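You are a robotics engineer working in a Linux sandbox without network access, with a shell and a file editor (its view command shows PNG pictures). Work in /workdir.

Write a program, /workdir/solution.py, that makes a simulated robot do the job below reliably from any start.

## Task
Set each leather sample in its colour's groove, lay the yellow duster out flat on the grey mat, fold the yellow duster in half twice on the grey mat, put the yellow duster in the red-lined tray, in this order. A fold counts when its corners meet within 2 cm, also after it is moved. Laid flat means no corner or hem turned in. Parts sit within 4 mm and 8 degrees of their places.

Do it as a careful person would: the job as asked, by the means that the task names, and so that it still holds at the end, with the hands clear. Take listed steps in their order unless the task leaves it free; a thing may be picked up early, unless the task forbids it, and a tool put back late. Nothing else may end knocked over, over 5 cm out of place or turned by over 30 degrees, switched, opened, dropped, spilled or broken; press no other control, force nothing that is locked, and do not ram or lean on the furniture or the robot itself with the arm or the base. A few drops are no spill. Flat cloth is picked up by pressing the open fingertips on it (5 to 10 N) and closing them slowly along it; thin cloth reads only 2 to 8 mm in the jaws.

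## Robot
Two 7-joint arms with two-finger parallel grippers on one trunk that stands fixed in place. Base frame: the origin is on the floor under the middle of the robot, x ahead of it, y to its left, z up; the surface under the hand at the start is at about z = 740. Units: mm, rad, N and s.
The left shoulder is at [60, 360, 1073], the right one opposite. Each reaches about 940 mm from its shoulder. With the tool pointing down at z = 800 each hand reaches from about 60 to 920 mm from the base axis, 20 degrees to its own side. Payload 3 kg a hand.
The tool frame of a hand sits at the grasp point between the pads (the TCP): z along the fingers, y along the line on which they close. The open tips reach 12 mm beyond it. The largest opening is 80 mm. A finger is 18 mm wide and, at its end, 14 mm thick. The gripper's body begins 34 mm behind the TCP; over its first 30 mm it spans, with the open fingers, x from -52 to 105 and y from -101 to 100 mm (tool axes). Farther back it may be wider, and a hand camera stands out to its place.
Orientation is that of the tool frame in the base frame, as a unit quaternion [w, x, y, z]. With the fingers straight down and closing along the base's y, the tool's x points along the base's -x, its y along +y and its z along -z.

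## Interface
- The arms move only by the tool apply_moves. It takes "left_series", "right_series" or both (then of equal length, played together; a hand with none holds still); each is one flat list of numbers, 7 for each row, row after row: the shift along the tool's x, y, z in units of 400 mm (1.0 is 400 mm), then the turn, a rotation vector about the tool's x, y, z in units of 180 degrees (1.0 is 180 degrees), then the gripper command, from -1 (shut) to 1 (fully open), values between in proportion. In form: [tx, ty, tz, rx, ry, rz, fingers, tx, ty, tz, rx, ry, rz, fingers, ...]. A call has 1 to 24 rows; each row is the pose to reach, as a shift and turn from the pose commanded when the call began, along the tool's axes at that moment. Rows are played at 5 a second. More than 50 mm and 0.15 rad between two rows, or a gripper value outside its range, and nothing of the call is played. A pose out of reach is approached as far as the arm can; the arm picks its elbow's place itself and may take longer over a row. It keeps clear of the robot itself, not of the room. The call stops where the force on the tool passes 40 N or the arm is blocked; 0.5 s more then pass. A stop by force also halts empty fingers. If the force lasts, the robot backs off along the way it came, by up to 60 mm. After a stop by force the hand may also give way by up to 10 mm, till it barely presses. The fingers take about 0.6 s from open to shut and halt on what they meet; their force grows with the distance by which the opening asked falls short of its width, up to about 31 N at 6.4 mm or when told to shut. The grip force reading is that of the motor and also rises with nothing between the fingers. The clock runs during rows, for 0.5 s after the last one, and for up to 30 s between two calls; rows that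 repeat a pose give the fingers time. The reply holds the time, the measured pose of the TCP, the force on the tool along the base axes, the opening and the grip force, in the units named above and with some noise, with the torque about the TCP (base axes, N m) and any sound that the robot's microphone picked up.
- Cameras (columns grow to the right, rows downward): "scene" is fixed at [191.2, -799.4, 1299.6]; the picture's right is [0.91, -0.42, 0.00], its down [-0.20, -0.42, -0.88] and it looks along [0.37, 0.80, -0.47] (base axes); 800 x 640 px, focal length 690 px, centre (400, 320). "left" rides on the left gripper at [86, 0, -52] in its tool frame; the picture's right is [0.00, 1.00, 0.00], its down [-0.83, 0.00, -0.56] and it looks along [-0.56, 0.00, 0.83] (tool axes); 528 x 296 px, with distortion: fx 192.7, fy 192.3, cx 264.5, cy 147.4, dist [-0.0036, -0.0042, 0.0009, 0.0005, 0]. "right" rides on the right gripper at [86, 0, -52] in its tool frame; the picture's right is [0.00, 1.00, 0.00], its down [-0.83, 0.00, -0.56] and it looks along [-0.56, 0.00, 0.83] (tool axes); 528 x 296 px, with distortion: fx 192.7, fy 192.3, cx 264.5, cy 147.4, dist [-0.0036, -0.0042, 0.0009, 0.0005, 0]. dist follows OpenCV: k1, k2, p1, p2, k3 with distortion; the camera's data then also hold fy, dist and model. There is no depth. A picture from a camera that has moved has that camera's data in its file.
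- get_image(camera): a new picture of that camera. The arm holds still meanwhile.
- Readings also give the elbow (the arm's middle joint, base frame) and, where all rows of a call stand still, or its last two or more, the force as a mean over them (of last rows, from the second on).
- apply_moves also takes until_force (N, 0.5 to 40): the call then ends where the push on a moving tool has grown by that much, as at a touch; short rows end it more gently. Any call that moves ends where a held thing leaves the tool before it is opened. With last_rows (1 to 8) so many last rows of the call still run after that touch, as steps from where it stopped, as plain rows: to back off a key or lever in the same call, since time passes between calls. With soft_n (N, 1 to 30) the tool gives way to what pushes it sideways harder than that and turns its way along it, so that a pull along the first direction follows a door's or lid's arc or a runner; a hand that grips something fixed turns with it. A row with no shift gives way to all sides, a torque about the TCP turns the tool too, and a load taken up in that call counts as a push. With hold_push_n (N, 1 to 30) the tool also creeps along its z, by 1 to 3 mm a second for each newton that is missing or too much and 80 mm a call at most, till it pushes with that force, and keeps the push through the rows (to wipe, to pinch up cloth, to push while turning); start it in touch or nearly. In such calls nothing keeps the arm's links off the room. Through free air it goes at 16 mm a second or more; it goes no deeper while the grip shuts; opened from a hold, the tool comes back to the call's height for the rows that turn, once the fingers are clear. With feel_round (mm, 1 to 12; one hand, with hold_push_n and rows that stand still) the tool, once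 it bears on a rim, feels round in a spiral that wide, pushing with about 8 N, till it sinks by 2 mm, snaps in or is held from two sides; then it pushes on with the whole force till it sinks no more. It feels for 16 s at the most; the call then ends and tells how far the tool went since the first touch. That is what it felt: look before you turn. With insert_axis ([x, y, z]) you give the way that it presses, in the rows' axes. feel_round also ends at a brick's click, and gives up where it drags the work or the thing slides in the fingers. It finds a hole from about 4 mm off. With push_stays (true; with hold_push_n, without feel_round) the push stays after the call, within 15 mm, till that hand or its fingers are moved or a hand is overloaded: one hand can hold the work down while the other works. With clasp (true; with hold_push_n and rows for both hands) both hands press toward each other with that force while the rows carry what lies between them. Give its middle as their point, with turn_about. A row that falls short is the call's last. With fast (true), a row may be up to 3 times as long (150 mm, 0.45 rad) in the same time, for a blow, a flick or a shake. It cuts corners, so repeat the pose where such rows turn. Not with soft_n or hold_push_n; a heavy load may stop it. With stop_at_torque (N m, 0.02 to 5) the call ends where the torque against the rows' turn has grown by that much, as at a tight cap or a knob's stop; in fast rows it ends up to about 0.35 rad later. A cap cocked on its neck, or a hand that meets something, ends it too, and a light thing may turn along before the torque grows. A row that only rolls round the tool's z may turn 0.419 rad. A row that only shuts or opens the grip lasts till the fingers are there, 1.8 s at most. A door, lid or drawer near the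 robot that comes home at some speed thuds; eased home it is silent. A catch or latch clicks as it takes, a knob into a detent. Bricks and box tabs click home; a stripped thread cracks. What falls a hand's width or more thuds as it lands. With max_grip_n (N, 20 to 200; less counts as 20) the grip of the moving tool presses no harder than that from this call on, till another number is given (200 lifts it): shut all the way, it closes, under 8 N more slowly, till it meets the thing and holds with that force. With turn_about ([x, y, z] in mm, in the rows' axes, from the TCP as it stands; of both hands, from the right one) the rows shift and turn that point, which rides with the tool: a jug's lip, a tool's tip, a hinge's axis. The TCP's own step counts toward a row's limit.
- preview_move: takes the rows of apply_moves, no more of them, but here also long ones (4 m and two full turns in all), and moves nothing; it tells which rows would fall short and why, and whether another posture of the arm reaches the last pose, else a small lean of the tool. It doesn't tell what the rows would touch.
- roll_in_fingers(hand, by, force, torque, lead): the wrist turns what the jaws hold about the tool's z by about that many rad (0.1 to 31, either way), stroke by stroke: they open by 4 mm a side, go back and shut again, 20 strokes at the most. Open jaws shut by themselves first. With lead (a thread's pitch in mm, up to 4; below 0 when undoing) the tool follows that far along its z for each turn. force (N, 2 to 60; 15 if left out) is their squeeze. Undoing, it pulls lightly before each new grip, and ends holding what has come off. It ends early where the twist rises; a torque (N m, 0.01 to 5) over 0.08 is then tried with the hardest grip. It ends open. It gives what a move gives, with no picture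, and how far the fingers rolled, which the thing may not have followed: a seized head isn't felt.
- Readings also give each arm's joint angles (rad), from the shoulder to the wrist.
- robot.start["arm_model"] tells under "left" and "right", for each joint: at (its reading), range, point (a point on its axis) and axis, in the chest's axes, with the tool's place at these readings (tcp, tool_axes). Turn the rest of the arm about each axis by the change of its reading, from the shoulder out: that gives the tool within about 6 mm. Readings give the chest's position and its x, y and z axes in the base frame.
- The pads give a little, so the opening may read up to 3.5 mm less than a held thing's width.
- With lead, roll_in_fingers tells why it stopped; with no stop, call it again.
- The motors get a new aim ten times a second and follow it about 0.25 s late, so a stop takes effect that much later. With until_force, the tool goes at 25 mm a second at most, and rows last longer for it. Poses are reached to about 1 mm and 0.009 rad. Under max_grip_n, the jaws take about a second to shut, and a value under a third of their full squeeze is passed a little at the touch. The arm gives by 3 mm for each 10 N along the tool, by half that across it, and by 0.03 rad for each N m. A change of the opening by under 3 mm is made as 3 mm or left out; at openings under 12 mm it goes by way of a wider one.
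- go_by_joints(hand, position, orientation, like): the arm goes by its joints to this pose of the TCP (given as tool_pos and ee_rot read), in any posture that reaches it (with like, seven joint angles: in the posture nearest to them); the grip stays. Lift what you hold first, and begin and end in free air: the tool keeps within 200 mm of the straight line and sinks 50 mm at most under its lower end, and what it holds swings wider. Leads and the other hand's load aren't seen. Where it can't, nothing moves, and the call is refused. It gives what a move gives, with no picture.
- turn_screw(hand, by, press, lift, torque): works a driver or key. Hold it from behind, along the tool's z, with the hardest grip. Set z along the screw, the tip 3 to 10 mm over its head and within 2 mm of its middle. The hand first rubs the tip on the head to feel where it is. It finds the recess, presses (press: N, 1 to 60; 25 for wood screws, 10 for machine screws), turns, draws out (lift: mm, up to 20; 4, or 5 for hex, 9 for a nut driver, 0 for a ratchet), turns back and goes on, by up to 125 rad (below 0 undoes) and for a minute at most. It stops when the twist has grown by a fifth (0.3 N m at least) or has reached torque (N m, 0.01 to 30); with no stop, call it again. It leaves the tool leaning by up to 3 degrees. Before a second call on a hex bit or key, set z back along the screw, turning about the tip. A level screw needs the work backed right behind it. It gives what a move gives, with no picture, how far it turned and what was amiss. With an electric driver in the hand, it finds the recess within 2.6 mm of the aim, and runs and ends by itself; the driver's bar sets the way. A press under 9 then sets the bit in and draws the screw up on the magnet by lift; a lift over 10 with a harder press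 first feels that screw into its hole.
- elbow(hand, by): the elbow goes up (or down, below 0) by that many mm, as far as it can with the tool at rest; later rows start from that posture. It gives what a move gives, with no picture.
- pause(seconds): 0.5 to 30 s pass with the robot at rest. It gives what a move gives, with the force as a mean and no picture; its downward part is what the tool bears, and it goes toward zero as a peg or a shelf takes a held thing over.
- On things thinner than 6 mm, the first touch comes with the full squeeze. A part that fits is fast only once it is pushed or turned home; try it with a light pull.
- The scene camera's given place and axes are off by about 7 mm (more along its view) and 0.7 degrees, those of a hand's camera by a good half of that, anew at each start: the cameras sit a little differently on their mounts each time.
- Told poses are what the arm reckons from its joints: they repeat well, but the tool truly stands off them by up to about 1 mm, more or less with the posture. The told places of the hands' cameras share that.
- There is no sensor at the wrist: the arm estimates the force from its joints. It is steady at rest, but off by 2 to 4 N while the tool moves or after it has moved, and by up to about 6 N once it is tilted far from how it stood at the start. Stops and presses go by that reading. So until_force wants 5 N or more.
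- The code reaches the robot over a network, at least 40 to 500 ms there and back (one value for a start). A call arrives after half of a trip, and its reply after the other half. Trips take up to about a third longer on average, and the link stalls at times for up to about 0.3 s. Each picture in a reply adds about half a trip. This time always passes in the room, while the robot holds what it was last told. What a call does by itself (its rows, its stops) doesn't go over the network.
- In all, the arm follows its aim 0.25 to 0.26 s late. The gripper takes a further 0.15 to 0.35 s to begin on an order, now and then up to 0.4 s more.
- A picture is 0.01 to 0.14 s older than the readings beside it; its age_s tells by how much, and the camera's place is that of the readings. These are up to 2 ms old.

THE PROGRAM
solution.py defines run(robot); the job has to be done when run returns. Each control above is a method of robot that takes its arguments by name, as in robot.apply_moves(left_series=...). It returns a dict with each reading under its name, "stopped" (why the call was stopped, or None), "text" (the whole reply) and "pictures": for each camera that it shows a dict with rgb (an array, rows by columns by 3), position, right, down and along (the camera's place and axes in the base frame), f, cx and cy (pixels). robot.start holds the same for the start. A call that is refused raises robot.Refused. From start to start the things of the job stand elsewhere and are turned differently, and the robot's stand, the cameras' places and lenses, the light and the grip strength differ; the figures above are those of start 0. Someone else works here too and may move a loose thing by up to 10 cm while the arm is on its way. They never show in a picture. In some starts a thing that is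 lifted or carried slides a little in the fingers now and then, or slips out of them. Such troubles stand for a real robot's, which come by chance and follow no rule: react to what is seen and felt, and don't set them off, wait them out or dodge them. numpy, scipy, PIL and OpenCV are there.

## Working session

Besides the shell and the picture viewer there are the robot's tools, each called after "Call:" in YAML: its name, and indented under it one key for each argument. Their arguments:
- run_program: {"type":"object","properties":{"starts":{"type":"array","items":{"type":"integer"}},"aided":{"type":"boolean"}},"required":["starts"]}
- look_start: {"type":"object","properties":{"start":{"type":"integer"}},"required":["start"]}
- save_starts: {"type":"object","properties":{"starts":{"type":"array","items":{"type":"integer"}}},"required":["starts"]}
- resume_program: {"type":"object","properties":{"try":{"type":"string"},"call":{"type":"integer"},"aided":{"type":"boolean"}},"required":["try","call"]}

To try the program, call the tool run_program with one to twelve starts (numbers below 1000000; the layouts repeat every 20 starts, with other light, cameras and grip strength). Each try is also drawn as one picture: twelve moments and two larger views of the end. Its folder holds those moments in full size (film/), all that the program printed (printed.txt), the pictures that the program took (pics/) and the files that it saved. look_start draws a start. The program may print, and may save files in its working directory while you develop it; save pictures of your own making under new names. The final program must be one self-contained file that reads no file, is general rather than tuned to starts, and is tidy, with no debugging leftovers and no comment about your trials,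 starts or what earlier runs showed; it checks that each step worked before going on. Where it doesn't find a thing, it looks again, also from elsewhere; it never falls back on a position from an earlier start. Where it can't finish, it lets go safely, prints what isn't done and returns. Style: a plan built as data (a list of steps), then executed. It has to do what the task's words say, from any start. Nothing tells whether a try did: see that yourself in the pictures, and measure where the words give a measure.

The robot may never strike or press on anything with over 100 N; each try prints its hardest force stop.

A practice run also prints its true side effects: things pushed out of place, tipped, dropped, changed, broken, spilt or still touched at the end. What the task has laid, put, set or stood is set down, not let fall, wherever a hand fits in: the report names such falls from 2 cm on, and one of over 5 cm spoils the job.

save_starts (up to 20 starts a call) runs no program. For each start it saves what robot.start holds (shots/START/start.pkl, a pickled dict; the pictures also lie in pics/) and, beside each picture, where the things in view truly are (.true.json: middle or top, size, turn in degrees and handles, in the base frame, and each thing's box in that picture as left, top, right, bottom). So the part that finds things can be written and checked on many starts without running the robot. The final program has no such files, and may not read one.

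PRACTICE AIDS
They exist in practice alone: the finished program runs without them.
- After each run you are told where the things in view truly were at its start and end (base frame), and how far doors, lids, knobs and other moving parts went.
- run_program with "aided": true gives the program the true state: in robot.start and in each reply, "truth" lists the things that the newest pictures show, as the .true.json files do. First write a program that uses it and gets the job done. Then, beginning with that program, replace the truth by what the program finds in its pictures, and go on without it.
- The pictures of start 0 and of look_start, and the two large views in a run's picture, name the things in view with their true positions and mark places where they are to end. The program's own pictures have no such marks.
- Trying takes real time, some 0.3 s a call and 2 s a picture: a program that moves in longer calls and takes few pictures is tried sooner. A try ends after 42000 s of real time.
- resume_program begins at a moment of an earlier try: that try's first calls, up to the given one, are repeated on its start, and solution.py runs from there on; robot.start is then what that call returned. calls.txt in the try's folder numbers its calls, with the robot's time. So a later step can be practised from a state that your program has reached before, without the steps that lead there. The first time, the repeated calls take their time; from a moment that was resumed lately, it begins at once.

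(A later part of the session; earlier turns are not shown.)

```bash
cd /workdir/src && cat cloth.py
```

```text
# ---------------------------------------------------------------- the duster: grips and strokes

HANDS = (("left", 1), ("right", -1))


class ClothHands:
    """The ways in which the hands look at, take, lay down and smooth the duster."""

    DEPTH = 36.0            # how far from its edge a scoop holds the cloth
    SEARCH_SPOTS = ((150, 280), (0, 0), (-60, 280), (100, -200), (220, 420))

    def __init__(self, site):
        self.site, self.arms = site, site.arms
        self.spot = None        # where the duster is thought to be
        self.outline = None     # as last seen; None once the duster has been handled

    def holds(self, side):
        return self.arms.grip[side] < 8 and self.arms.width(side) > 0.7

    def look_down(self, spot, distance, side="left"):
        """A view of the spot from as nearly straight above as the arm reaches."""
        site = self.site
        poses = [vantage(at(spot, site.table), distance, site.mat[2], pitch, 44) for pitch in range(23, -18, -5)]
        site.travel(side, next((pose for pose in poses if within_reach(side, pose)), poses[-1]), 90)
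        return self.arms.look(side)

    def survey(self, distance=430):
        """The duster's whole outline, seen from above with the hands out of the way."""
        site, arms = self.site, self.arms
        arms.move({"right": site.aside("right"), "left": site.aside("left")[:1]})
        arms.untwist("right")
        for spot in [self.spot] * (self.spot is not None) + [site.point(*spot) for spot in self.SEARCH_SPOTS]:
            for _ in range(3):
                outline = trace_duster(self.look_down(spot, distance), site.table + 4)
                if outline is None:
                    break
                centred = length(outline.middle - spot[:2]) < distance / 5
                spot = outline.middle
                if outline.whole and centred:
                    self.spot = spot
                    dbg_cloth(self, outline)  #DBG
                    return outline
                distance += 0 if outline.whole or not centred else 70
        raise Hitch("the yellow duster is not found")

    def glance(self, side, spot):
        """The outline as far as this hand sees it while the other one holds on to the duster."""
        outline = trace_duster(self.look_down(spot, 400, side), self.site.table + 4)
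        if outline is None or not any(map(self.holds, SIDES)):
            raise Hitch("the duster is not where it was laid")
        dbg_cloth(self, outline)  #DBG
        return outline

    def fingers_fit(self, spot, turn, opening):
        """Whether fingertips set down round the spot can shut without meeting the tray, the board or the mat's edge."""
        site = self.site
        across = np.r_[-opening / 2 - 14, np.linspace(-opening / 2, opening / 2, 7), opening / 2 + 14]
        tips = placed([[(x, y) for y in across] for x in (-9, 9)], np.r_[spot[:2], turn[0]])
        walls = np.abs(square_distance(local(tips, site.tray), TRAY_HALF_SIZE - TRAY_WALL / 2)) - TRAY_WALL / 2
        beyond_mat = on_mat(tips, site.mat).min(0)
        return (min(walls.min(), square_distance(local(tips, site.board), BOARD_HALF_SIZE).min()) > 4
                and (beyond_mat[1:-1].max() < -2 or beyond_mat.min() > 2))

    def can_pinch(self, side, spot, turn, opening=44):
        return within_reach(side, To(at(spot, self.site.table + 100), turn)) and self.fingers_fit(spot, turn, opening)

    def press(self, side, spot, turn, opening, hover=50):
        """Sets the fingertips on the cloth at the spot. Returns the TCP's place at the touch."""
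        site, arms = self.site, self.arms
        if not self.fingers_fit(spot, turn, opening):
            raise Hitch("the tray or the board is in the fingers' way")
        spot = spot[:2] - TIP * attitude(turn)[:2, 2]
        level = site.contact[side] + 9 * math.sin(math.radians(abs(turn[1])))
        if square_distance(local(spot, site.tray), TRAY_HALF_SIZE) < 0:
            level += TRAY_FLOOR
        site.travel(side, To(at(spot, level + 12), turn, opening), hover + TIP)
        return arms.touch(side, spot, turn, level - 4, level + 8)

    def gather(self, drift, turns):
        """Shuts the pressed fingertips of the hands {side: turn} slowly along the cloth; drift steers where they meet."""
        arms = self.arms
        starts = {side: arms.pos(side) - (0, 0, P.get('press', 1)) for side in turns}
        if len(turns) > 1: print(*('z%.1f' % (arms.pos(side)[2] - self.site.contact[side]) for side in turns), end=' ')  #DBG
        opening = max(arms.grip[side] for side in turns)
        sweep = [(width, 0) for width in np.linspace(opening, 12, 1 + round((opening - 12) / 4)) for _ in range(P.get('rep', 1))]
        clamp = [(0, rise) for rise in (1, 1.5, 2, 2, 2.5, 2.5, 3, 3)]
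        for stroke, rub in ((sweep, 0.6), (clamp, 0.3), ([(0, 6), (0, 8)], 0)):
            arms.move({side: [To(starts[side] + at(drift, 0) * (opening - max(width, 3)) / 2 + (0, 0, rise)
                                 + rub * (-1) ** i * attitude(turn)[:, 0], turn, width)
                              for i, (width, rise) in enumerate(stroke)] for side, turn in turns.items()})
            if P.get('v'): [arms.look(side, 'g') for side in turns]; cs()  #DBG
        print(*('w%.1f' % arms.width(side) for side in turns), end=' ')  #DBG
        return all(map(self.holds, turns))

    def pinch(self, side, spot, turn, opening=44, drift=(0, 0), hover=50):
        self.press(side, spot, turn, opening, hover)
        return self.gather(drift, {side: turn})

    def scoop(self, grasps, outward, lean):
        """Takes all layers at {side: (point of their edge, turn)}: one fingertip pins them, the other pushes them up."""
        turns = {side: leaning(turn, outward, lean) for side, (_, turn) in grasps.items()}
        for side, (edge, _) in grasps.items():
            self.press(side, edge + (4 - self.DEPTH / 2) * outward, turns[side], self.DEPTH + 8, 14)
        if not self.gather(-outward, turns):
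            raise Hitch("the fingers did not catch the layers")

    def stretch(self, sides, onward):
        """Opens the pressed fingertips so that one pins the layers while the other one smooths them onward."""
        arms = self.arms
        starts = {side: arms.pos(side) for side in sides}
        for stroke in ([(width, 0) for width in range(18, 79, 4)], [(78, 35)]):
            arms.move({side: [To(starts[side] + at((width / 2 - 7) * onward, rise), grip=width) for width, rise in stroke]
                       for side in sides}, 10)

    def drop_edge(self, onward):
        """Lets go of a scooped edge, which points onward."""
        self.arms.move({side: [To(self.arms.pos(side) + at(shift * onward, rise), grip=width)
                               for shift, rise, width in ((6, -1, 14), (16, -1, 34), (15, 0, 34), (13, 32, 34))]
                        for side in SIDES}, 10)

    def catch(self, side, spot, turn, inward, opening=44, drift=0.0, hover=50):
        """Pinches the cloth at the spot or, failing that, farther inward."""
        depth = 0
        while depth < 48:
            if not self.fingers_fit(spot + depth * inward, turn, opening):
                depth += 2
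            elif self.pinch(side, spot + depth * inward, turn, opening, drift * (depth < 10) * inward, hover):
                return
            else:
                depth += 16
        raise Hitch("the fingers did not catch the cloth")

    @staticmethod
    def across(along, natural):
        """The turn at which the fingers shut across a direction; of the two ways round, the one nearer to natural."""
        return natural + wrap(bearing(along) - natural, 180), 0, 0

    def corner_grasp(self, corner, edge, natural):
        """The spot and the turn for taking a corner by one of its edges, with one fingertip beside the cloth."""
        along, turn = corner.hems[edge], self.across(corner.hems[edge], natural)
        spots = [corner.tip + inset * along + 12 * corner.inward(edge) for inset in (16, 21, 26, 31)]
        return next((spot for spot in spots if self.fingers_fit(spot, turn, 44)), spots[0]), turn

    def take_corner(self, side, corner, edge, natural):
        self.catch(side, *self.corner_grasp(corner, edge, natural), corner.inward(edge), drift=0.75)

    def release(self, side):
        here = self.arms.pos(side)
        self.arms.go(side, To(grip=20), To(grip=50), To(here + (0, 0, 1), grip=60), To(here + (0, 0, 70)), step=20)

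    def pair(self, frame, x, z, span, grip=None, pitch=0.0, lean=0.0):
        """Both hands facing each other, span apart across the frame's x axis, toward which their wrists lean."""
        return {side: To(at(placed(vec(x, sign * span / 2), frame), self.site.table + z),
                         leaning((frame[2] - sign * 90, pitch, 0), heading(frame[2]), lean), grip) for side, sign in HANDS}

    def both(self, *pairs, step):
        self.arms.move({side: [pair[side] for pair in pairs] for side in SIDES}, step)

    def between_hands(self):
        """The frame of pair() that the hands stand in, and their span."""
        left, right = (self.arms.pos(side)[:2] for side in SIDES)
        return np.r_[(left + right) / 2, wrap(bearing(left - right) - 90)], length(left - right)

    def raise_and_carry(self, frame, x, z, span, pitch=0.0, rise_first=1.0):
        """Lifts what both hands hold and takes it to x of the frame; a share rise_first of the lift comes first."""
        start, _ = self.between_hands()
        goal = np.r_[placed(vec(x, 0), frame), frame[2]]
        count = max(4, math.ceil(abs(goal[2] - start[2]) / 6))
        low = self.arms.pos("left")[2] - self.site.table
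        heights = np.linspace(low + rise_first * (z - low), z, count + 1)
        self.both(*(self.pair(between, 0, height, span, pitch=pitch)
                    for between, height in zip(np.linspace(start, goal, count + 1), heights)), step=24)

    def wipe_off(self, frame, x, span, distance):
        """Opens the fingers while they stroke on by the distance, which smooths the part that they held."""
        way = np.sign(distance)
        self.both(*(self.pair(frame, x + shift, z, span, grip) for shift, z, grip in (
            (2 * way, 23, 15), (4 * way, 23, 40), (0.65 * distance, 21, 60), (distance, 21, 60), (distance, 60, 60))),
            step=10)

    def let_go(self):
        """Lowers whatever the hands hold to just over the table, opens them and raises them."""
        site, arms = self.site, self.arms
        self.outline = None
        holding = [side for side in SIDES if self.holds(side)]
        if holding:
            shift = site.point(0, 0) - np.mean([arms.pos(side) for side in holding], axis=0)
            shift *= min(arms.pos(side)[2] for side in holding) > site.table + 100
            arms.move({side: [To(at(arms.pos(side) + shift, arms.pos(side)[2])),
                              To(at(arms.pos(side) + shift, site.table + 45))] for side in holding}, step=25)
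        arms.move({side: [To(arms.pos(side) + (0, 0, 4), grip=30), To(grip=60), To(arms.pos(side) + (0, 0, 5))]
                   + site.aside(side)[:1] for side in SIDES}, step=25)


# ---------------------------------------------------------------- the duster: spreading, folding, putting away

class Folder(ClothHands):
    """Lays the duster out flat, folds it twice and puts it in the tray."""

    FAR_LIMIT = 165.0   # how far beyond the mat's middle a low hand may go
    NEAR_LIMIT = 315.0  # how near to the robot's middle low hands can face each other
    PITCH = -13.0       # keeps the wrists apart when the hands work close together

    def __init__(self, site):
        super().__init__(site)
        self.folds = 0

    def seen(self):
        if self.outline is None:
            self.outline = self.survey(260 if self.folds else 430)
        return self.outline

    def handle(self):
        """The present outline, which is forgotten since the duster is about to be moved."""
        outline, self.outline = self.seen(), None
        return outline

    def find_tray(self):
        site = self.site
        self.arms.move({"right": site.aside("right")})
        for spot in [site.tray] * (site.tray is not None) + [site.point(*spot) for spot in self.SEARCH_SPOTS[2::-1]]:
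            for distance in (340, 260, 260):
                pose = spot_tray(self.look_down(spot, distance), site.table)
                if pose is None:
                    break
                if distance < 300 and length(pose[:2] - spot[:2]) < 25:
                    site.tray = pose
                    return
                spot = pose
        raise Hitch("the red-lined tray is not found")

    def lane(self):
        """The frame along whose x axis the duster is laid: on the mat, and between the board and the tray."""
        site = self.site
        square = np.array([(1, 1), (1, -1), (-1, 1), (-1, -1)])
        right = local(placed(square * BOARD_HALF_SIZE, site.board), site.mat)[:, 1].max() + 168
        left = local(placed(square * TRAY_HALF_SIZE, site.tray), site.mat)[:, 1].min() - 168
        y = np.clip(-0.2 * site.mat[1], right, left) if right < left else (right + left) / 2
        return np.r_[site.point(0, np.clip(y, -45, 55))[:2], site.mat[2]]

    # ---- from a heap to an open sheet

    def trail(self, heap):
        """Lets the duster hang from one of its tips and lays it down in a line. Returns the way to its tail."""
        site, arms = self.site, self.arms
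        for tip in sorted(heap.points, key=lambda point: -length(point - heap.middle)):
            inward = unit(heap.middle - tip)
            spot, turn = tip + 28 * inward, self.across(leftward(inward), -20)
            if self.can_pinch("left", spot, turn):
                break
        else:
            raise Hitch("the duster is out of reach")
        print('tip', dbg_corner(tip), end=' ')  #DBG
        self.catch("left", spot, turn, inward, hover=90)
        here, start, end = arms.pos("left"), site.point(-70, -90, 390), site.point(140, 300, 30)
        while not within_reach("left", To(start, (0, 0, 0))):
            start[:2] += 5 * unit((SHOULDERS["left"] - start)[:2])
        arms.go("left", To(at(here + 0.2 * (start - here), site.table + 200)),
                To(at(here + 0.5 * (start - here), start[2]), (-30, 0, 0)), To(start), To(start + (0, 0, 1)),
                To(at((start + end) / 2, site.table + 230)), To(at(end + 0.08 * (start - end), end[2] + 15)), To(end), step=30)
        self.spot = site.point(60, 130)
        return unit((start - end)[:2])

    def open_up(self):
        """Finds two corners of one hem by letting the duster hang, since its lowest point is always a corner."""
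        site, arms, lane = self.site, self.arms, self.lane()
        tailward = self.trail(self.handle())
        rope = self.glance("right", site.point(0, 20))
        first = rope.corner(rope.farthest(tailward), 45)
        print('A', round(first.angle), np.round(first.runs), round(first.blunt), round(length(first.tip - arms.pos("left")[:2])), dbg_corner(first.tip), end=' ')  #DBG
        if length(first.tip - arms.pos("left")[:2]) < 190:
            raise Hitch("no corner has come free")
        self.take_corner("right", first, int(np.argmax(first.runs)), site.mat[2] + 70)
        self.hang_and_lay(lane, 385, 130, self.PITCH)
        self.release("left")

        sail = self.glance("left", placed(vec(0, 60), lane))
        held = arms.pos("right")[:2]
        second = sail.corner(sail.farthest(-heading(lane[2])), 50)
        print('D', round(second.angle), np.round(second.runs), round(second.blunt), round(length(second.tip - held)), dbg_corner(second.tip), end=' ')  #DBG
        if length(second.tip - held) < 200:
            raise Hitch("no second corner has come free")
        # Two corners may lie on each other here; with both fingertips on the cloth only the upper one is caught.
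        edge = second.edge_toward(held)
        spot = second.tip + 24 * second.hems[edge] + 36 * second.inward(edge)
        yaw = self.across(second.hems[edge], site.mat[2] - 50)[0]
        self.catch("left", spot, (yaw, self.PITCH / 2, 0), second.inward(edge), 40)
        self.lay_out()

    def hang_and_lay(self, frame, widest, end, pitch=0.0):
        """Hangs the duster from both hands, pulls it taut and draws it down on to the mat, to x = end of the frame."""
        start = end - 320
        self.raise_and_carry(frame, start, 295, self.between_hands()[1], rise_first=0.4)
        print('span %.0f' % self.between_hands()[1], end='>')  #DBG
        taut = self.arms.move({side: [pose] for side, pose in self.pair(frame, start, 295, widest).items()}, 3, until_force=5.5)
        span = self.between_hands()[1] - 4 * taut
        print('%.0f' % span, end=' ')  #DBG
        self.both(self.pair(frame, start, 294, span), self.pair(frame, end - 40, 38, span, pitch=pitch),
                  self.pair(frame, end, 23, span, pitch=pitch), step=22)
        self.spot = placed(vec(end - 130, 0), frame)
        return span

    def lay_out(self):
        """Lays down the duster, held by the corners of a hem."""
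        lane, end = self.lane(), self.FAR_LIMIT - 40
        self.wipe_off(lane, end, self.hang_and_lay(lane, 264, end), 40)

    # ---- from an open sheet to a flat one

    def is_flat(self):
        outline = self.seen()
        corners = outline.box_corners().values()
        return (outline.cover > 0.95 and outline.box()[1].min() > DUSTER_SIDE - 8 and outline.dent() < 11
                and all(corner.flaw < 8 for corner in corners) and on_mat(outline.points, self.site.mat).max() < 15)

    def smooth(self, hem, pull):
        """Strokes the corners of a hem down with the shut fingertips, and draws the sheet on by them along the lane."""
        site, arms, lane = self.site, self.arms, self.lane()
        turns = {side: hem.turn(sign) for side, sign in HANDS}
        spots = {}
        for side, sign in HANDS:
            choice = [hem.ends[side].tip - inset * sign * hem.along - 11 * hem.outward for inset in range(9, 40, 3)]
            spots[side] = next((spot for spot in choice if self.fingers_fit(spot, turns[side], 0)), choice[-1])
        arms.move({side: [To(at(spots[side] - 20 * sign * hem.along - 36 * hem.outward, site.contact[side] + rise), turns[side], 0)
                          for rise in (60, 12)] for side, sign in HANDS})
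        arms.move({side: [To(at(spots[side] - 16 * sign * hem.along - 30 * hem.outward, site.contact[side] + 5)),
                          To(at(spots[side], site.contact[side] + 4.5))] for side, sign in HANDS}, step=6)
        starts = {side: arms.touch(side, spots[side], turns[side], site.contact[side] - 4, site.contact[side] + 8)
                  for side in SIDES}
        middle = local((hem.ends["left"].tip + hem.ends["right"].tip) / 2, lane)
        shift = placed(vec(pull, np.clip(-middle[1], -abs(pull) / 3, abs(pull) / 3)), vec(0, 0, lane[2]))
        ends = {side: starts[side] + at(shift + 2 * sign * hem.along, -0.5) for side, sign in HANDS}
        arms.move({side: [To(starts[side] - (0, 0, 0.5)), To(ends[side]), To(ends[side] + (0, 0, 6)), To(ends[side] + (0, 0, 60))]
                   for side in SIDES}, step=10)

    def grasps(self, hem):
        """For each hand, the corner of the hem, the edge to take it by and the yaw to come near."""
        return {side: (hem.ends[side], hem.ends[side].edge_toward(hem.ends[side].tip - sign * hem.along), hem.turn(sign)[0])
                for side, sign in HANDS}

    def lay_again(self, hem):
        """Takes the sheet up by the corners of a hem and lays it down afresh."""
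        site = self.site
        self.handle()
        self.arms.move({side: [To(site.clear_of_leaflet(at(hem.ends[side].tip, site.table + 90)), hem.turn(sign), 44)]
                        for side, sign in HANDS})
        for side, grasp in self.grasps(hem).items():
            self.take_corner(side, *grasp)
        self.lay_out()

    def spread(self):
        """Brings the duster one stage nearer to lying flat."""
        self.folds = 0
        if self.site.tray is None:
            self.find_tray()
        outline = self.seen()
        hems = outline.hems()
        # The far hem is the one that was held last: if that did not make the sheet flat, another one is better.
        flaws = {place: hem.flaw + 5 * (place == "far") for place, hem in hems.items()
                 if all(self.can_pinch(side, *self.corner_grasp(*grasp)) for side, grasp in self.grasps(hem).items())}
        place = min(flaws, key=flaws.get, default=None)
        print('flaws', {k: round(v) for k, v in flaws.items()}, end=' ')  #DBG
        if outline.cover < 0.58 or place is None or flaws[place] > 70:
            self.open_up()
        else:
            self.lay_again(hems[place])
        outline = self.seen()
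        near = outline.hems()["near"]
        if outline.cover > 0.88 and near.flaw < 30 and abs(local(outline.middle, self.lane())[1]) < 15:
            self.handle()
            room = [min(172 + local(end.tip, self.site.mat)[0], length(end.tip - SHOULDERS[side][:2]) - 285)
                    for side, end in near.ends.items()]
            self.smooth(near, -np.clip(min(room), 2, 45))
            self.smooth(self.handle().hems()["far"], 4)

    # ---- folding

    def lies_folded(self, folds):
        """Whether the duster has been folded that often, and no layer or corner stands out from the others."""
        if self.folds != folds:
            return False
        outline = self.seen()
        excess = np.sort(outline.box()[1]) - DUSTER_SIDE * vec(0.5, 1 / folds)
        return excess.max() < 30 and excess.min() > -20 and outline.cover * 2 ** folds > 0.85

    def is_folded(self, folds):
        return self.lies_folded(folds) and on_mat(self.seen().points, self.site.mat).max() < 25

    def is_put_away(self):
        return self.lies_folded(2) and square_distance(local(self.seen().points, self.site.tray), TRAY_HALF_SIZE).max() < -2

    def fold_first(self):
        """Lifts the sheet by the middles of its side hems, and draws it down doubled till the hems trail behind."""
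        site, outline, lane = self.site, self.handle(), self.lane()
        corners = outline.box_corners()
        middles = {side: outline.nearest((corners[1, sign].tip + corners[-1, sign].tip) / 2) for side, sign in HANDS}
        along = unit(middles["left"] - middles["right"])
        turns = {side: (bearing(along) - 90 - sign * 90, 0, 0) for side, sign in HANDS}
        self.arms.move({side: [To(at(middles[side], site.table + 90), turns[side], 46)] for side in SIDES})
        # The far half will be the lower layer, which has the longer way round the crease.
        for side, sign in HANDS:
            self.catch(side, middles[side] - 18 * sign * along + 5 * leftward(along), turns[side], -sign * along, 46)
        span = self.between_hands()[1] - 1
        start = max(-190, self.NEAR_LIMIT - lane[0])
        self.raise_and_carry(lane, start, 165, span)
        self.both(*(self.pair(lane, x, z, span) for x, z in ((start, 164), (start + 10, 142), (start + 140, 40), (70, 23))), step=15)
        self.wipe_off(lane, 70, span, 45)
        self.spot, self.folds = placed(vec(15, 0), lane), 1

    def fold_second(self):
        """Turns the strip's right half over like a page: one hand has both hems' corners, the other one the crease."""
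        site, arms, outline = self.site, self.arms, self.handle()
        corners, yaw = outline.box_corners(), outline.box()[0][2]
        ahead, onward = heading(yaw), heading(yaw + 90)
        (near, sign), (far, _) = HANDS if outline.middle[1] < 0 else HANDS[::-1]
        pitch = P.get('p', -16)
        hands = {near: (-1, yaw, P.get('in1', 18)), far: (1, yaw + sign * 180, P.get('in2', 20))}
        starts, ends = ({side: corners[x, y].tip - x * inset * ahead for side, (x, _, inset) in hands.items()} for y in (-1, 1))
        arms.move({side: [To(site.clear_of_leaflet(at(starts[side] + x * 70 * ahead + (80 if side == 'left' else -80) * onward, site.table + 130)), (own_yaw, pitch, 0), 44),
                          To(at(starts[side] + x * 30 * ahead, site.table + 90)), To(at(starts[side] + x * 4 * ahead, site.table + 40))]
                   for side, (x, own_yaw, _) in hands.items()})
        self.scoop({side: (starts[side], (hands[side][1], pitch, 0)) for side in SIDES}, -onward, P.get('lean2', 2.2))
        starts = {side: arms.tips(side) for side in SIDES}
        ends = {side: at(ends[side] - (self.DEPTH - P.get('over', 0)) * onward - 2 * ahead, site.table + 13) for side in SIDES}
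        arms.move({side: [tips_to(starts[side] + (ends[side] - starts[side]) * (1 - x) / 2 + (0, 0, 88 * z),
                                  (hands[side][1], pitch, 0)) for x, z in map(heading, range(15, 181, 15))]
                   for side in SIDES}, step=20)
        tell(self, 'turned', near)  #DBG
        self.drop_edge(onward)
        tell(self, 'open')  #DBG
        turns = {side: leaning((hands[side][1], pitch, 0), -onward, 1) for side in SIDES}
        arms.move({side: [tips_to(ends[side] + at(-33 * onward, 32), turns[side], 14)] for side in SIDES})
        for side in SIDES:
            self.press(side, ends[side][:2] - 33 * onward, turns[side], 14, 14)
        self.stretch(SIDES, onward)
        arms.move({side: [To(arms.pos(side) + at(30 * hands[side][0] * ahead - 80 * onward, 110))] for side in SIDES})
        self.spot, self.folds = outline.middle + 75 * onward, 2

    def tidy(self, depths):
        """Smooths the folded duster's top layer toward the corner where the four corners meet, and pats these down."""
        corner = self.handle().box_corners()[-1, 1]
        inward = unit(sum(corner.hems))
        turn = self.across(leftward(inward), 45)
        for depth in depths:
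            self.press("left", corner.tip + depth * inward, leaning(turn, inward, 1), 14, 35)
            self.stretch(["left"], -inward)
            tell(self, 'st')  #DBG
        for depth in (34, 18):
            self.press("left", corner.tip + depth * inward, turn, 0, 25)
            self.arms.wait(P.get('hold', 3))
            self.arms.go("left", To(self.arms.pos("left") + (0, 0, 30)))
            tell(self, 'pat')  #DBG

    def put_away(self):
        """Lifts the folded duster by its far side, where all layers are creases, and lays it in the tray."""
        site, arms, pitch = self.site, self.arms, -16
        self.find_tray()
        width = self.seen().box()[1][0]
        ends, along, outward = self.handle().hems()["far"]
        edge = np.r_[(ends["left"].tip + ends["right"].tip) / 2, bearing(outward)]
        span = length(ends["left"].tip - ends["right"].tip) - 40
        self.both(self.pair(edge, -30, 130, span + 180, 44, pitch), self.pair(edge, -14, 45, span + 6, 44, pitch), step=40)
        self.scoop({side: (pose.pos[:2], pose.turn) for side, pose in self.pair(edge, 0, 0, span, pitch=pitch).items()}, outward, P.get('lean4', 3.0))
        arms.look('left', 'scooped'); arms.look('right', 'scooped')  #DBG
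        span = self.between_hands()[1] - 1
        # Leaning wrists keep the arms off the trunk.
        self.both(*(self.pair(frame, x, z, span, None, pitch, lean) for frame, x, z, lean in (
            (edge, -70, 100, 0), (edge, -100, 175, 25), (site.tray, -86, 170, 25))), step=22)
        arms.look('left', 'hang'); print(arms.width("left"), arms.width("right"), end=' ')  #DBG
        last = width / 2 - self.DEPTH + 2
        self.both(*(self.pair(site.tray, x, z, span, None, pitch, lean) for x, z, lean in (
            (-84, 130, 25), (-60, 90, 22), (last - 30, 50, 12), (last, 26, 0))), step=14)
        self.drop_edge(heading(site.tray[2]))
        self.both(self.pair(site.tray, last + 40, 150, span + 160), step=40)
        self.spot = site.tray[:2]
```

```bash
cd /workdir/src && cat site.py shape.py plan.py debug.py xr.py x10.py x20.py x18.py x2.py
```

```text
# ---------------------------------------------------------------- the workplace

class Site:
    """The arms, and what is known of the table that they work on."""

    SURVEY_SPOTS = ((540, 0), (620, 150), (620, -150), (420, 150), (420, -150))

    def __init__(self, robot):
        self.arms = Arms(robot)
        self.table = 740.0
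        self.mat = None
        self.leaflet = None
        self.board = None
        self.tray = None
        self.contact = {}       # each hand's TCP height when its fingertips touch the mat
        self.calibrated = False

    def point(self, x, y, z=None):
        """A point given in the mat's frame, with its height over the table."""
        return at(placed(vec(x, y), self.mat), self.table + (MAT_THICKNESS if z is None else z))

    def aside(self, side):
        """The way of a hand up and out to its own side."""
        here = self.arms.pos(side)
        rest = vec(400, (450 if side == "left" else -450) + (0 if self.mat is None else self.mat[1] / 2), self.table + 260)
        return [To(at(here, max(here[2], self.table + 130))), To(rest, (0, 0, 0))]

    def stand_back(self):
        """Raises both hands and takes them to their sides."""
        self.arms.move({side: self.aside(side) for side in SIDES})

    def has_bearings(self):
        return self.calibrated

    def get_bearings(self):
        """Finds the mat, feels its height with each hand, and calibrates each hand's camera on its edges."""
        arms, poses = self.arms, []
        for side, other, sign in (("left", "right", -1), ("right", "left", 1)):
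            arms.move({other: self.aside(other), side: [To(at(arms.pos(side), self.table + 300), grip=44)]})
            if self.mat is None:
                self.mat = self.search_mat(side)
            views = []
            for x, y, distance, yaw, pitch in ((0, 0, 450, 0, 23), (0, 0, 340, 90, 23), (70, 0, 300, 165, 23),
                                               (90, 20, 210, 90, 0), (110, 0, 210, 0, 0)):
                arms.go(side, vantage(self.point(x, sign * y), distance, sign * yaw, pitch))
                views.append(arms.look(side))
            arms.gain[side] = grey_gain(views[0], self.mat, self.point(0, 0)[2])
            self.feel_mat(side)
            views = [View(view.picture, np.zeros(6), arms.gain[side]) for view in views]
            try:
                pose, arms.mount[side] = calibrate(views, self.mat, self.contact[side] - TIP)
            except Hitch:
                self.mat = None
                raise
            poses.append(pose)
            self.mat = np.mean(poses, axis=0)
            print(side, "[]", self.contact[side], end=" ")  #DBG
        self.table = np.mean(list(self.contact.values())) - TIP - MAT_THICKNESS
        self.calibrated = True

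    def search_mat(self, side):
        for spot in self.SURVEY_SPOTS:
            self.arms.go(side, vantage(at(spot, self.table), 470, 0))
            pose = spot_mat(self.arms.look(side), self.table + MAT_THICKNESS)
            if pose is not None:
                return pose
        raise Hitch("the grey mat is not found")

    def feel_mat(self, side):
        spot, level = self.point(0, 40), self.table + MAT_THICKNESS + TIP
        self.arms.go(side, To(at(spot, level + 40), (0, 0, 0)), To(at(spot, level + 12)))
        self.contact[side] = self.arms.touch(side, spot, (0, 0, 0), level - 12, level + 6)[2]
        self.arms.go(side, To(at(spot, level + 100)))

    def clearance(self, pos, turn):
        """How far the hand's body stays in front of the leaflet at this pose."""
        if self.leaflet is None:
            return math.inf
        body = [(x, sign * y, -34) for x, y in ((-52, 25), (-30, 101), (30, 101), (108, 25)) for sign in (-1, 1)]
        points = pos + np.array(body) @ attitude(turn).T
        own = local(points, self.leaflet)
        gaps = LEAFLET_SLOPE * (points[:, 2] - self.table) - own[:, 0]
        return gaps.min() if np.abs(own[:, 1]).min() < LEAFLET_HALF_WIDTH + 20 else math.inf

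    def clear_of_leaflet(self, pos):
        """The position, moved away from the leaflet as far as an upright hand needs to turn freely."""
        if self.leaflet is None:
            return pos
        lack = local(pos, self.leaflet)[0] + 128 - LEAFLET_SLOPE * (pos[2] + 34 - self.table)
        return pos - max(lack, 0) * at(heading(self.leaflet[2]), 0)

    def travel(self, side, pose, height):
        """Takes a hand to the pose, rising to that height over the table first, and keeps it off the leaflet."""
        here = self.arms.pos(side)
        raised = at(here, max(here[2], self.table + height))
        over = at(pose.pos, max(pose.pos[2], self.table + height))
        self.arms.go(side, To(raised), To(self.clear_of_leaflet(raised)),
                     pose._replace(pos=self.clear_of_leaflet(over)), To(over), pose)
        if pose.pos[2] > self.table + 130:
            self.arms.untwist(side)


# ---------------------------------------------------------------- seeing: duster and tray

DUSTER_SIDE = 298.0
TRAY_HALF_SIZE, TRAY_WALL, TRAY_FLOOR, TRAY_HEIGHT = 100.0, 6.0, 4.0, 24.0


class Corner(namedtuple("Corner", "tip hems runs blunt")):
    """A corner of an outline: the ways of its two edges, how far each runs straight, and how much its tip lacks."""

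    @property
    def angle(self):
        return math.degrees(math.acos(np.clip(self.hems[0] @ self.hems[1], -1, 1)))

    @property
    def flaw(self):
        """How much, roughly in mm, it differs from a square corner that lies flat."""
        return self.blunt + max(abs(self.angle - 90) - 5, 0) / 2

    def edge_toward(self, point):
        """Which of the two edges leads toward the point."""
        return int(np.argmax(np.array(self.hems) @ (point[:2] - self.tip)))

    def inward(self, edge):
        """The direction from that edge into the cloth."""
        return leftward(self.hems[edge]) * (1 if edge == 0 else -1)


class Hem(namedtuple("Hem", "ends along outward")):
    """A side of the sheet: the corner for each hand, the way from the right one to the left one, and the way out."""

    @property
    def flaw(self):
        """How much, roughly in mm, it differs from a whole hem that lies flat."""
        left, right = self.ends["left"], self.ends["right"]
        return left.flaw + right.flaw + max(DUSTER_SIDE - 6 - length(left.tip - right.tip), 0) / 1.5

    def turn(self, sign):
        """The turn of the left (sign 1) or right (-1) hand at which it faces the other along the hem."""
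        return wrap(bearing(self.along) - 90) - sign * 90, 0, 0


class Outline:
    """The duster's silhouette from above, as points 2 mm apart, counter-clockwise."""

    SPACING = 2.0

    def __init__(self, border, whole):
        walked = np.r_[0, np.cumsum(np.linalg.norm(np.diff(border, axis=0, append=border[:1]), axis=1))]
        steps = np.arange(0, walked[-1], self.SPACING)
        self.points = np.stack([np.interp(steps, walked[:-1], border[:, i]) for i in (0, 1)], -1)
        self.whole = whole
        moments = cv2.moments(self.points.astype(np.float32))
        self.middle = vec(moments["m10"], moments["m01"]) / moments["m00"]
        self.cover = moments["m00"] / DUSTER_SIDE ** 2

    def farthest(self, direction):
        return self.points[np.argmax(self.points @ direction[:2])]

    def nearest(self, point):
        return self.points[np.argmin(np.linalg.norm(self.points - point[:2], axis=1))]

    def corner(self, near, reach=60.0):
        """The corner at the outline's point nearest to near, from lines along the next reach mm on both sides."""
        index = np.argmin(np.linalg.norm(self.points - near[:2], axis=1))
        lines, runs = [], []
        for sense in (1, -1):
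            ahead = np.roll(self.points, -index, axis=0)[::sense][:len(self.points) // 2]
            part = ahead[min(5, len(ahead) - 3):round(reach / self.SPACING)]
            way = np.linalg.svd(part - part.mean(0))[2][0]
            lines.append((part.mean(0), way * np.sign(way @ (part[-1] - part[0]))))
            runs.append(self.straight_run(ahead[3:]))
        (first, first_way), (second, second_way) = lines
        tip = self.points[index]
        if abs(first_way @ second_way) < 0.8:
            tip = first + first_way * ((second - first) @ leftward(second_way)) / (first_way @ leftward(second_way))
        return Corner(tip, (first_way, second_way), runs, np.linalg.norm(self.points - tip, axis=1).min())

    @staticmethod
    def straight_run(points):
        """How far the points follow a nearly straight line from the first."""
        run = 0.0
        for count in range(6, len(points), 3):
            chord = points[count] - points[0]
            if np.abs((points[:count] - points[0]) @ leftward(unit(chord))).max() > 3 + length(chord) / 25:
                break
            run = length(chord)
        return run

    def box(self):
        """The pose, within 45 degrees of the base's axes, and the size of the tightest rectangle round the outline."""
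        yaw = wrap(cv2.minAreaRect(self.points.astype(np.float32))[2], 90)
        own = local(self.points, vec(0, 0, yaw))
        return np.r_[placed((own.max(0) + own.min(0)) / 2, vec(0, 0, yaw)), yaw], np.ptp(own, axis=0)

    def box_corners(self):
        """The outline's corners by their place: {(x sign, y sign): Corner}."""
        yaw = self.box()[0][2]
        return {signs: self.corner(self.farthest(placed(signs, vec(0, 0, yaw))), 80)
                for signs in ((1, 1), (-1, 1), (-1, -1), (1, -1))}

    def hems(self):
        """The outline's sides by their place; at the left and right ones, that side's hand has the far corner."""
        corners, hems = self.box_corners(), {}
        for place, left, right in (("far", (1, 1), (1, -1)), ("near", (-1, 1), (-1, -1)),
                                   ("left", (1, 1), (-1, 1)), ("right", (-1, -1), (1, -1))):
            way = corners[left].tip - corners[right].tip
            along = way / max(length(way), 1e-6)
            hems[place] = Hem({"left": corners[left], "right": corners[right]}, along,
                              leftward(along) * (-1 if place == "far" else 1))
        return hems

    def dent(self):
        """How far the outline strays from the straight lines between its four corners."""
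        tips = np.array([corner.tip for corner in self.box_corners().values()], np.float32)
        return max(abs(cv2.pointPolygonTest(tips, tuple(point), True)) for point in self.points[::3])


def trace_duster(view, z):
    """The outline of the duster in a view, taken at the level z, or None."""
    plan = Plan(view, view.eye, 1200, z, 1.5)
    _, red, yellow = np.moveaxis(tones(plan.rgb), -1, 0)
    strength = np.where(plan.seen & (red > -0.15), yellow - 1.5 * np.maximum(red, 0.1), 0)
    labels, count = ndimage.label(ndimage.binary_opening(strength > 0.36, iterations=2))
    sizes = np.bincount(labels.ravel())[1:] * plan.scale ** 2
    if count == 0 or sizes.max() < 3000:
        return None
    cloth = ndimage.binary_fill_holes(labels == 1 + np.argmax(sizes))
    cloth = ndimage.binary_dilation(cloth, iterations=4, mask=strength > 0.36)
    # On the dark mat the true edge lies where the colour is half way, which is farther in.
    shine = plan.rgb[..., :2].mean(-1) - plan.rgb[..., 2]
    cloth &= (shine > 0.5 * ndimage.maximum_filter(shine, 7)) | ndimage.binary_erosion(cloth, iterations=3)
    border = max(cv2.findContours(cloth.astype(np.uint8), cv2.RETR_EXTERNAL, cv2.CHAIN_APPROX_NONE)[0], key=len)
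    border = ndimage.gaussian_filter1d(plan.point(border[:, 0, ::-1]), 1.0, axis=0, mode="wrap")
    return Outline(border, plan.seen[ndimage.binary_dilation(cloth, iterations=3)].all())


def spot_tray(view, table):
    """The pose of the tray with the red lining, or None."""
    plan = Plan(view, view.eye, 1200, table + TRAY_FLOOR, 2.5)
    light, red, yellow = np.moveaxis(tones(plan.rgb), -1, 0)
    lining = plan.seen & (red > 0.38) & (yellow < red - 0.05) & (light < view.white() - 0.7)

    def shape(points):
        distance = square_distance(points, TRAY_HALF_SIZE - TRAY_WALL)
        return share((distance < 0) & (distance > -20)) - share((distance > 0) & (distance < 12))

    pose, score = plan.peak(*plan.match(lining, shape, 160, range(-45, 45, 2)))
    spot_tray.info = score  #DBG
    return pose if score > 0.4 else None


# ---------------------------------------------------------------- the plan

# A step's act is repeated, at most so many attempts, till its done holds; let_go frees the hands after a hitch.
# A step that builds on the one before it goes back to that one if its result has been lost.
Step = namedtuple("Step", "goal done act let_go attempts builds_on", defaults=(False,))


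def build_plan(site, sorter, folder):
    samples = len(GROOVE_APEXES)
    return [
        Step("find the grey mat", site.has_bearings, site.get_bearings, site.stand_back, 4),
        *(Step(f"set leather sample {count} of {samples} in its groove",
               partial(sorter.seated, count), sorter.set_next, sorter.let_go, 8) for count in range(1, samples + 1)),
        Step("lay the duster out flat on the mat", folder.is_flat, folder.spread, folder.let_go, 30),
        Step("fold the duster in half", partial(folder.is_folded, 1), folder.fold_first, folder.let_go, 8, True),
        Step("fold the duster in half again", partial(folder.is_folded, 2), folder.fold_second, folder.let_go, 7, True),
        Step("put the duster in the red-lined tray", folder.is_put_away, folder.put_away, folder.let_go, 6, True),
        Step("see that the samples still sit in their grooves", sorter.still_seated, sorter.set_next, sorter.let_go, 4),
    ]


def persist(action):
    """Carries out a move to safety, and takes it up again if it is stopped."""
    for _ in range(3):
        try:
            return action()
        except Hitch as hitch:
            print(f"While letting go: {hitch}")


def execute(plan):
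    """Works through the plan, and returns the steps that are not done."""
    left, index = [step.attempts for step in plan], 0
    while index < len(plan):
        step = plan[index]
        try:
            if step.done():
                index += 1
                continue
            if left[index] and step.builds_on and not plan[index - 1].done():
                index -= 1
                continue
            if left[index]:
                print('\n>>', step.act.__name__, end=': ')  #DBG
                step.act()
        except Hitch as hitch:
            print(f"Could not {step.goal} yet: {hitch}")
            persist(step.let_go)
        if not left[index]:
            break
        left[index] -= 1
    return plan[index:]


def run(robot):
    site = Site(robot)
    undone = execute(build_plan(site, Sorter(site), Folder(site)))
    persist(site.stand_back)
    for step in undone:
        print(f"Not done: {step.goal}")
    if not undone:
        print("The job is done.")


# ---------------------------------------------------------------- DEBUG
import pickle, sys, base64, traceback, time as _time
_T0 = _time.time()
np.set_printoptions(precision=2, suppress=True, linewidth=200)
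import builtins
_log = open('log.txt', 'w')
def print(*a, **k): builtins.print(*a, **k, file=_log, flush=True)
_look, _move = Arms.look, Arms.move
DBG = {'n': 0, 'truth': {}, 'tag': None}
def _note(r):
    for t in (r.get('truth') or []): DBG['truth'][t['name']] = t
def look(self, side, tag=None):
    r = self.robot.get_image(camera=side); _note(r)
    p = r['pictures'][side]; d = dict(p)
    d['reading'] = {k: v for k, v in self.reading.items() if k not in ('pictures', 'text', 'truth')}
    d['truth'] = r.get('truth'); d['mount'] = self.mount[side]; d['gain'] = self.gain[side]; d['side'] = side; d['grip'] = self.grip[side]
    f = sys._getframe(1)
    while f.f_code.co_name in ('look_from', 'look_down', 'survey', 'glance', 'seen', 'handle'): f = f.f_back
    name = '%03d_%s_%s' % (DBG['n'], side[0], tag or f.f_code.co_name.strip('<>')); DBG['n'] += 1
    pickle.dump(d, open(name + '.pkl', 'wb'))
    v = View(p, self.mount[side], self.gain[side]); v.name = name
    return v
def move(self, ways, *a, **k):
    try:
        r = _move(self, ways, *a, **k)
        for sd, w in ways.items():
            p = [x.pos for x in w if x.pos is not None]
            if not r and p and length(p[-1] - self.pos(sd)) > 12: print('SHORT', sd, sys._getframe(2).f_code.co_name, p[-1].round(), self.pos(sd).round(), ' '.join(l for l in self.reading['text'].split(chr(10)) if not l.startswith(('left_', 'right_', 'time', 'chest', 'truth')))[:260])
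        return r
    except Hitch as e:
        f = sys._getframe(1); st = []
        while f and len(st) < 4: st.append(f'{f.f_code.co_name}:{f.f_lineno}'); f = f.f_back
        print('STOP', self.reading['time_s'], st, str(e)[:110]); raise
    finally:
        _note(self.reading)
Arms.look, Arms.move = look, move
def T(name):
    for k, t in DBG['truth'].items():
        if k.startswith(name): return t
NAMES = ('tan', 'black', 'red l', 'teal', 'brown', 'silver', 'pink')
def tpose(n):
    t = T(NAMES[n]); return t and np.r_[placed(vec(-4.1, 0), vec(*t['centre'][:2], t['yaw'])), t['yaw']]
def dbg_board():
    B = T('grooved'); bp = vec(*B['centre'][:2], B['yaw'])
    for n in range(7):
        t = T(NAMES[n])
        if t: print(NAMES[n][:3], (local(tpose(n), bp) - (GROOVE_APEXES[n], 0)).round(1), wrap(t['yaw'] - B['yaw']), t['tilt'], t['foot_top_z'][1] - B['foot_top_z'][1], end=' | ')
    print()
def ckpt(tag, *objs):
    a = objs[0].arms; a.wait()
    skip = ('arms', 'site', 'robot', 'reading', 'sorter')
    st = [{k: (('Board', tuple(v)) if isinstance(v, Board) else v) for k, v in vars(o).items() if k not in skip} for o in (a,) + objs]
    pickle.dump({'t': a.reading['time_s'], 'st': st, 'pos': np.r_[a.pos('left'), a.pos('right')], 'only': False}, open(f'ck_{tag}.state', 'wb'))
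def restore(blob, *objs):
    a = objs[0].arms; a.wait()
    for c in pickle.loads(base64.b64decode(blob)):
        if length(c['pos'] - np.r_[a.pos('left'), a.pos('right')]) < 1.0 or c['only']:
            for o, s in zip((a,) + objs, c['st']):
                for k, v in s.items(): setattr(o, k, Board(*v[1]) if isinstance(v, tuple) and len(v) and isinstance(v[0], str) and v[0] == 'Board' else v)
            return
def dbg_corner(tip):
    c = np.array(T('yellow')['own_corners']); d = np.linalg.norm(c[:, :2] - tip, axis=1)
    return '#%d:%.0f' % (d.argmin(), d.min())
def offs():
    c = np.array(T('yellow')['own_corners']); o = DBG.get('order')
    if o is None: return ''
    B2, T2, T1, B1 = c[o]; f = lambda v: '%d,%d,%d' % tuple(v)
    if length(B1 - B2) > 150: return 'T2 %s T1 %s' % (f(T2 - B2), f(T1 - B1))
    return 'T2 %s T1 %s B1 %s max %.0f' % (f(T2 - B2), f(T1 - B2), f(B1 - B2), np.linalg.norm(c[:, None] - c, axis=-1).max())
def tell(f, tag, side='left'):
    f.arms.look(side, tag); print('(%s %s)' % (tag, offs()), end=' ')
def dbg_cloth(f, o=None):
    t = T('yellow'); c = np.array(t['own_corners'])
    if t['lies_open'] > 0.9: DBG['order'] = [int(np.argmax(c[:, :2] @ d)) for d in ((1, 1), (-1, 1), (-1, -1), (1, -1))]
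    s = '[%d' % (DBG['n'] - 1)
    if o is not None:
        s += ' %.2f' % o.cover
        if o.cover > 0.95 or f.folds: s += ' %dx%d d%.0f f%s' % (*o.box()[1], o.dent(), ','.join('%.0f' % k.flaw for k in o.box_corners().values()))
    if f.folds: s += ' ' + offs()
    print(s + ']', end=' ')
def quick(robot):
    _note(robot.start)
    site = Site(robot); fo = Folder(site)
    site.arms.move({s: site.aside(s) for s in SIDES}); site.arms.go('left', vantage(vec(540, 100, 740), 470, 0, grip=44)); v = site.arms.look('left')
    m = T('grey mat'); site.mat = vec(*m['top'][:2], wrap(m['yaw'], 90)); site.contact = {'left': 754.1, 'right': 754.1}
    site.arms.gain['left'] = grey_gain(v, site.mat, 742)
    B = T('grooved'); site.board = vec(*B['centre'][:2], B['yaw']); t = T('red-lined'); site.tray = vec(*t['centre'][:2], wrap(t['yaw'], 90))
    return site, fo
def scene(a, tag):
    r = a.robot.get_image(camera='scene'); _note(r); cv2.imwrite('sc_%s.png' % tag, np.asarray(r['pictures']['scene']['rgb'])[..., ::-1])
    c = np.array(T('yellow')['own_corners']); s = [x for x in SIDES if a.grip[x] < 8]
def resume(robot, folds):
    _note(robot.start)
    site = Site(robot); fo = Folder(site); a = site.arms
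    f = np.array(robot.get_image(camera='scene')['pictures']['scene']['position'])
    CAL = min(CALS, key=lambda c: length(c['f'] - f))
    for s in SIDES: a.mount[s], a.gain[s] = map(np.array, CAL[s])
    DBG['truth'].update(CAL['truth']); a.look('left')
    m = T('grey mat'); site.mat = vec(*m['top'][:2], wrap(m['yaw'], 90)); site.contact = dict(CAL['contact']); site.calibrated = True
    B = T('grooved'); site.board = vec(*B['centre'][:2], B['yaw']); t = T('red-lined'); site.tray = vec(*t['centre'][:2], wrap(t['yaw'], 90))
    DBG['order'] = ([None] + [o for t, o in CAL['order'] if t <= robot.start['time_s']])[-1]
    fo.folds = folds; fo.spot = np.array(T('yellow')['own_corners']).mean(0)[:2]
    return site, fo, a
def snap(fo, tag, side='left'):
    fo.arms.look(side, tag); dbg_cloth(fo); scene(fo.arms, tag)
def gaps():
    c = np.array(T('yellow')['own_corners']); return sorted(round(length(c[i] - c[j])) for i, j in ((0, 3), (1, 2), (0, 1), (2, 3), (0, 2), (1, 3)))
def rel():
    c = np.array(T('yellow')['own_corners']); print('   rel', (c - c.mean(0)).round().astype(int).tolist())
def snap(fo, tag, side='left', sc=False):
    fo.arms.look(side, tag); print(tag, end=' '); dbg_cloth(fo)
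    if sc: scene(fo.arms, tag)
def cs(): print('   ', str(np.array(T('yellow')['own_corners']).astype(int).tolist()).replace(', ', ' '))
P = {}
def run(robot):
  try:
    _note(robot.start); pickle.dump(robot.start['pictures']['scene']['position'], open('scene.pos', 'wb'))
    site = Site(robot); fo = Folder(site); so = Sorter(site)
    plan = build_plan(site, so, fo)
    execute(plan[:1])
    B = T('grooved'); site.board = vec(*B['centre'][:2], B['yaw'])
    for cycle in range(2):
        print(execute([s._replace(attempts=n) for s, n in zip(plan[8:12], (7, 1, 1, 1))])[:1] and 'UNDONE', site.arms.reading['time_s'])
  except Exception as e: print(traceback.format_exc()[-400:])
  print(round(_time.time() - _T0))
def run(robot):
  try:
    site, fo, a = resume(robot, 2)
    fo.tidy((175, 130, 85)); fo.seen()
    fo.put_away(); fo.seen(); fo.tidy((85,)); fo.seen(); a.wait(20); tell(fo, 'later')
  except Exception as e: print(traceback.format_exc()[-300:])
def run(robot):
  try:
    site, fo, a = resume(robot, 1); P.update(v=1, lean2=2.2)
    fo.fold_second(); fo.seen()
  except Exception as e: print(traceback.format_exc()[-300:])
def run(robot):
    _note(robot.start)
    site = Site(robot); so = Sorter(site)
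    site.get_bearings(); print('mat err', site.mat[:2] - T('grey mat')['top'][:2], site.table)
    for n in range(14):
        if so.seated(7): break
        try: so.set_next()
        except Hitch as e:
            print('HITCH', e); so.let_go()
        ckpt(f's{n}', site, so)
    dbg_board()
    print(site.arms.reading['time_s'], _time.time() - _T0)
    site.arms.move({s: site.aside(s) for s in SIDES}); ckpt('done', site, so)
```

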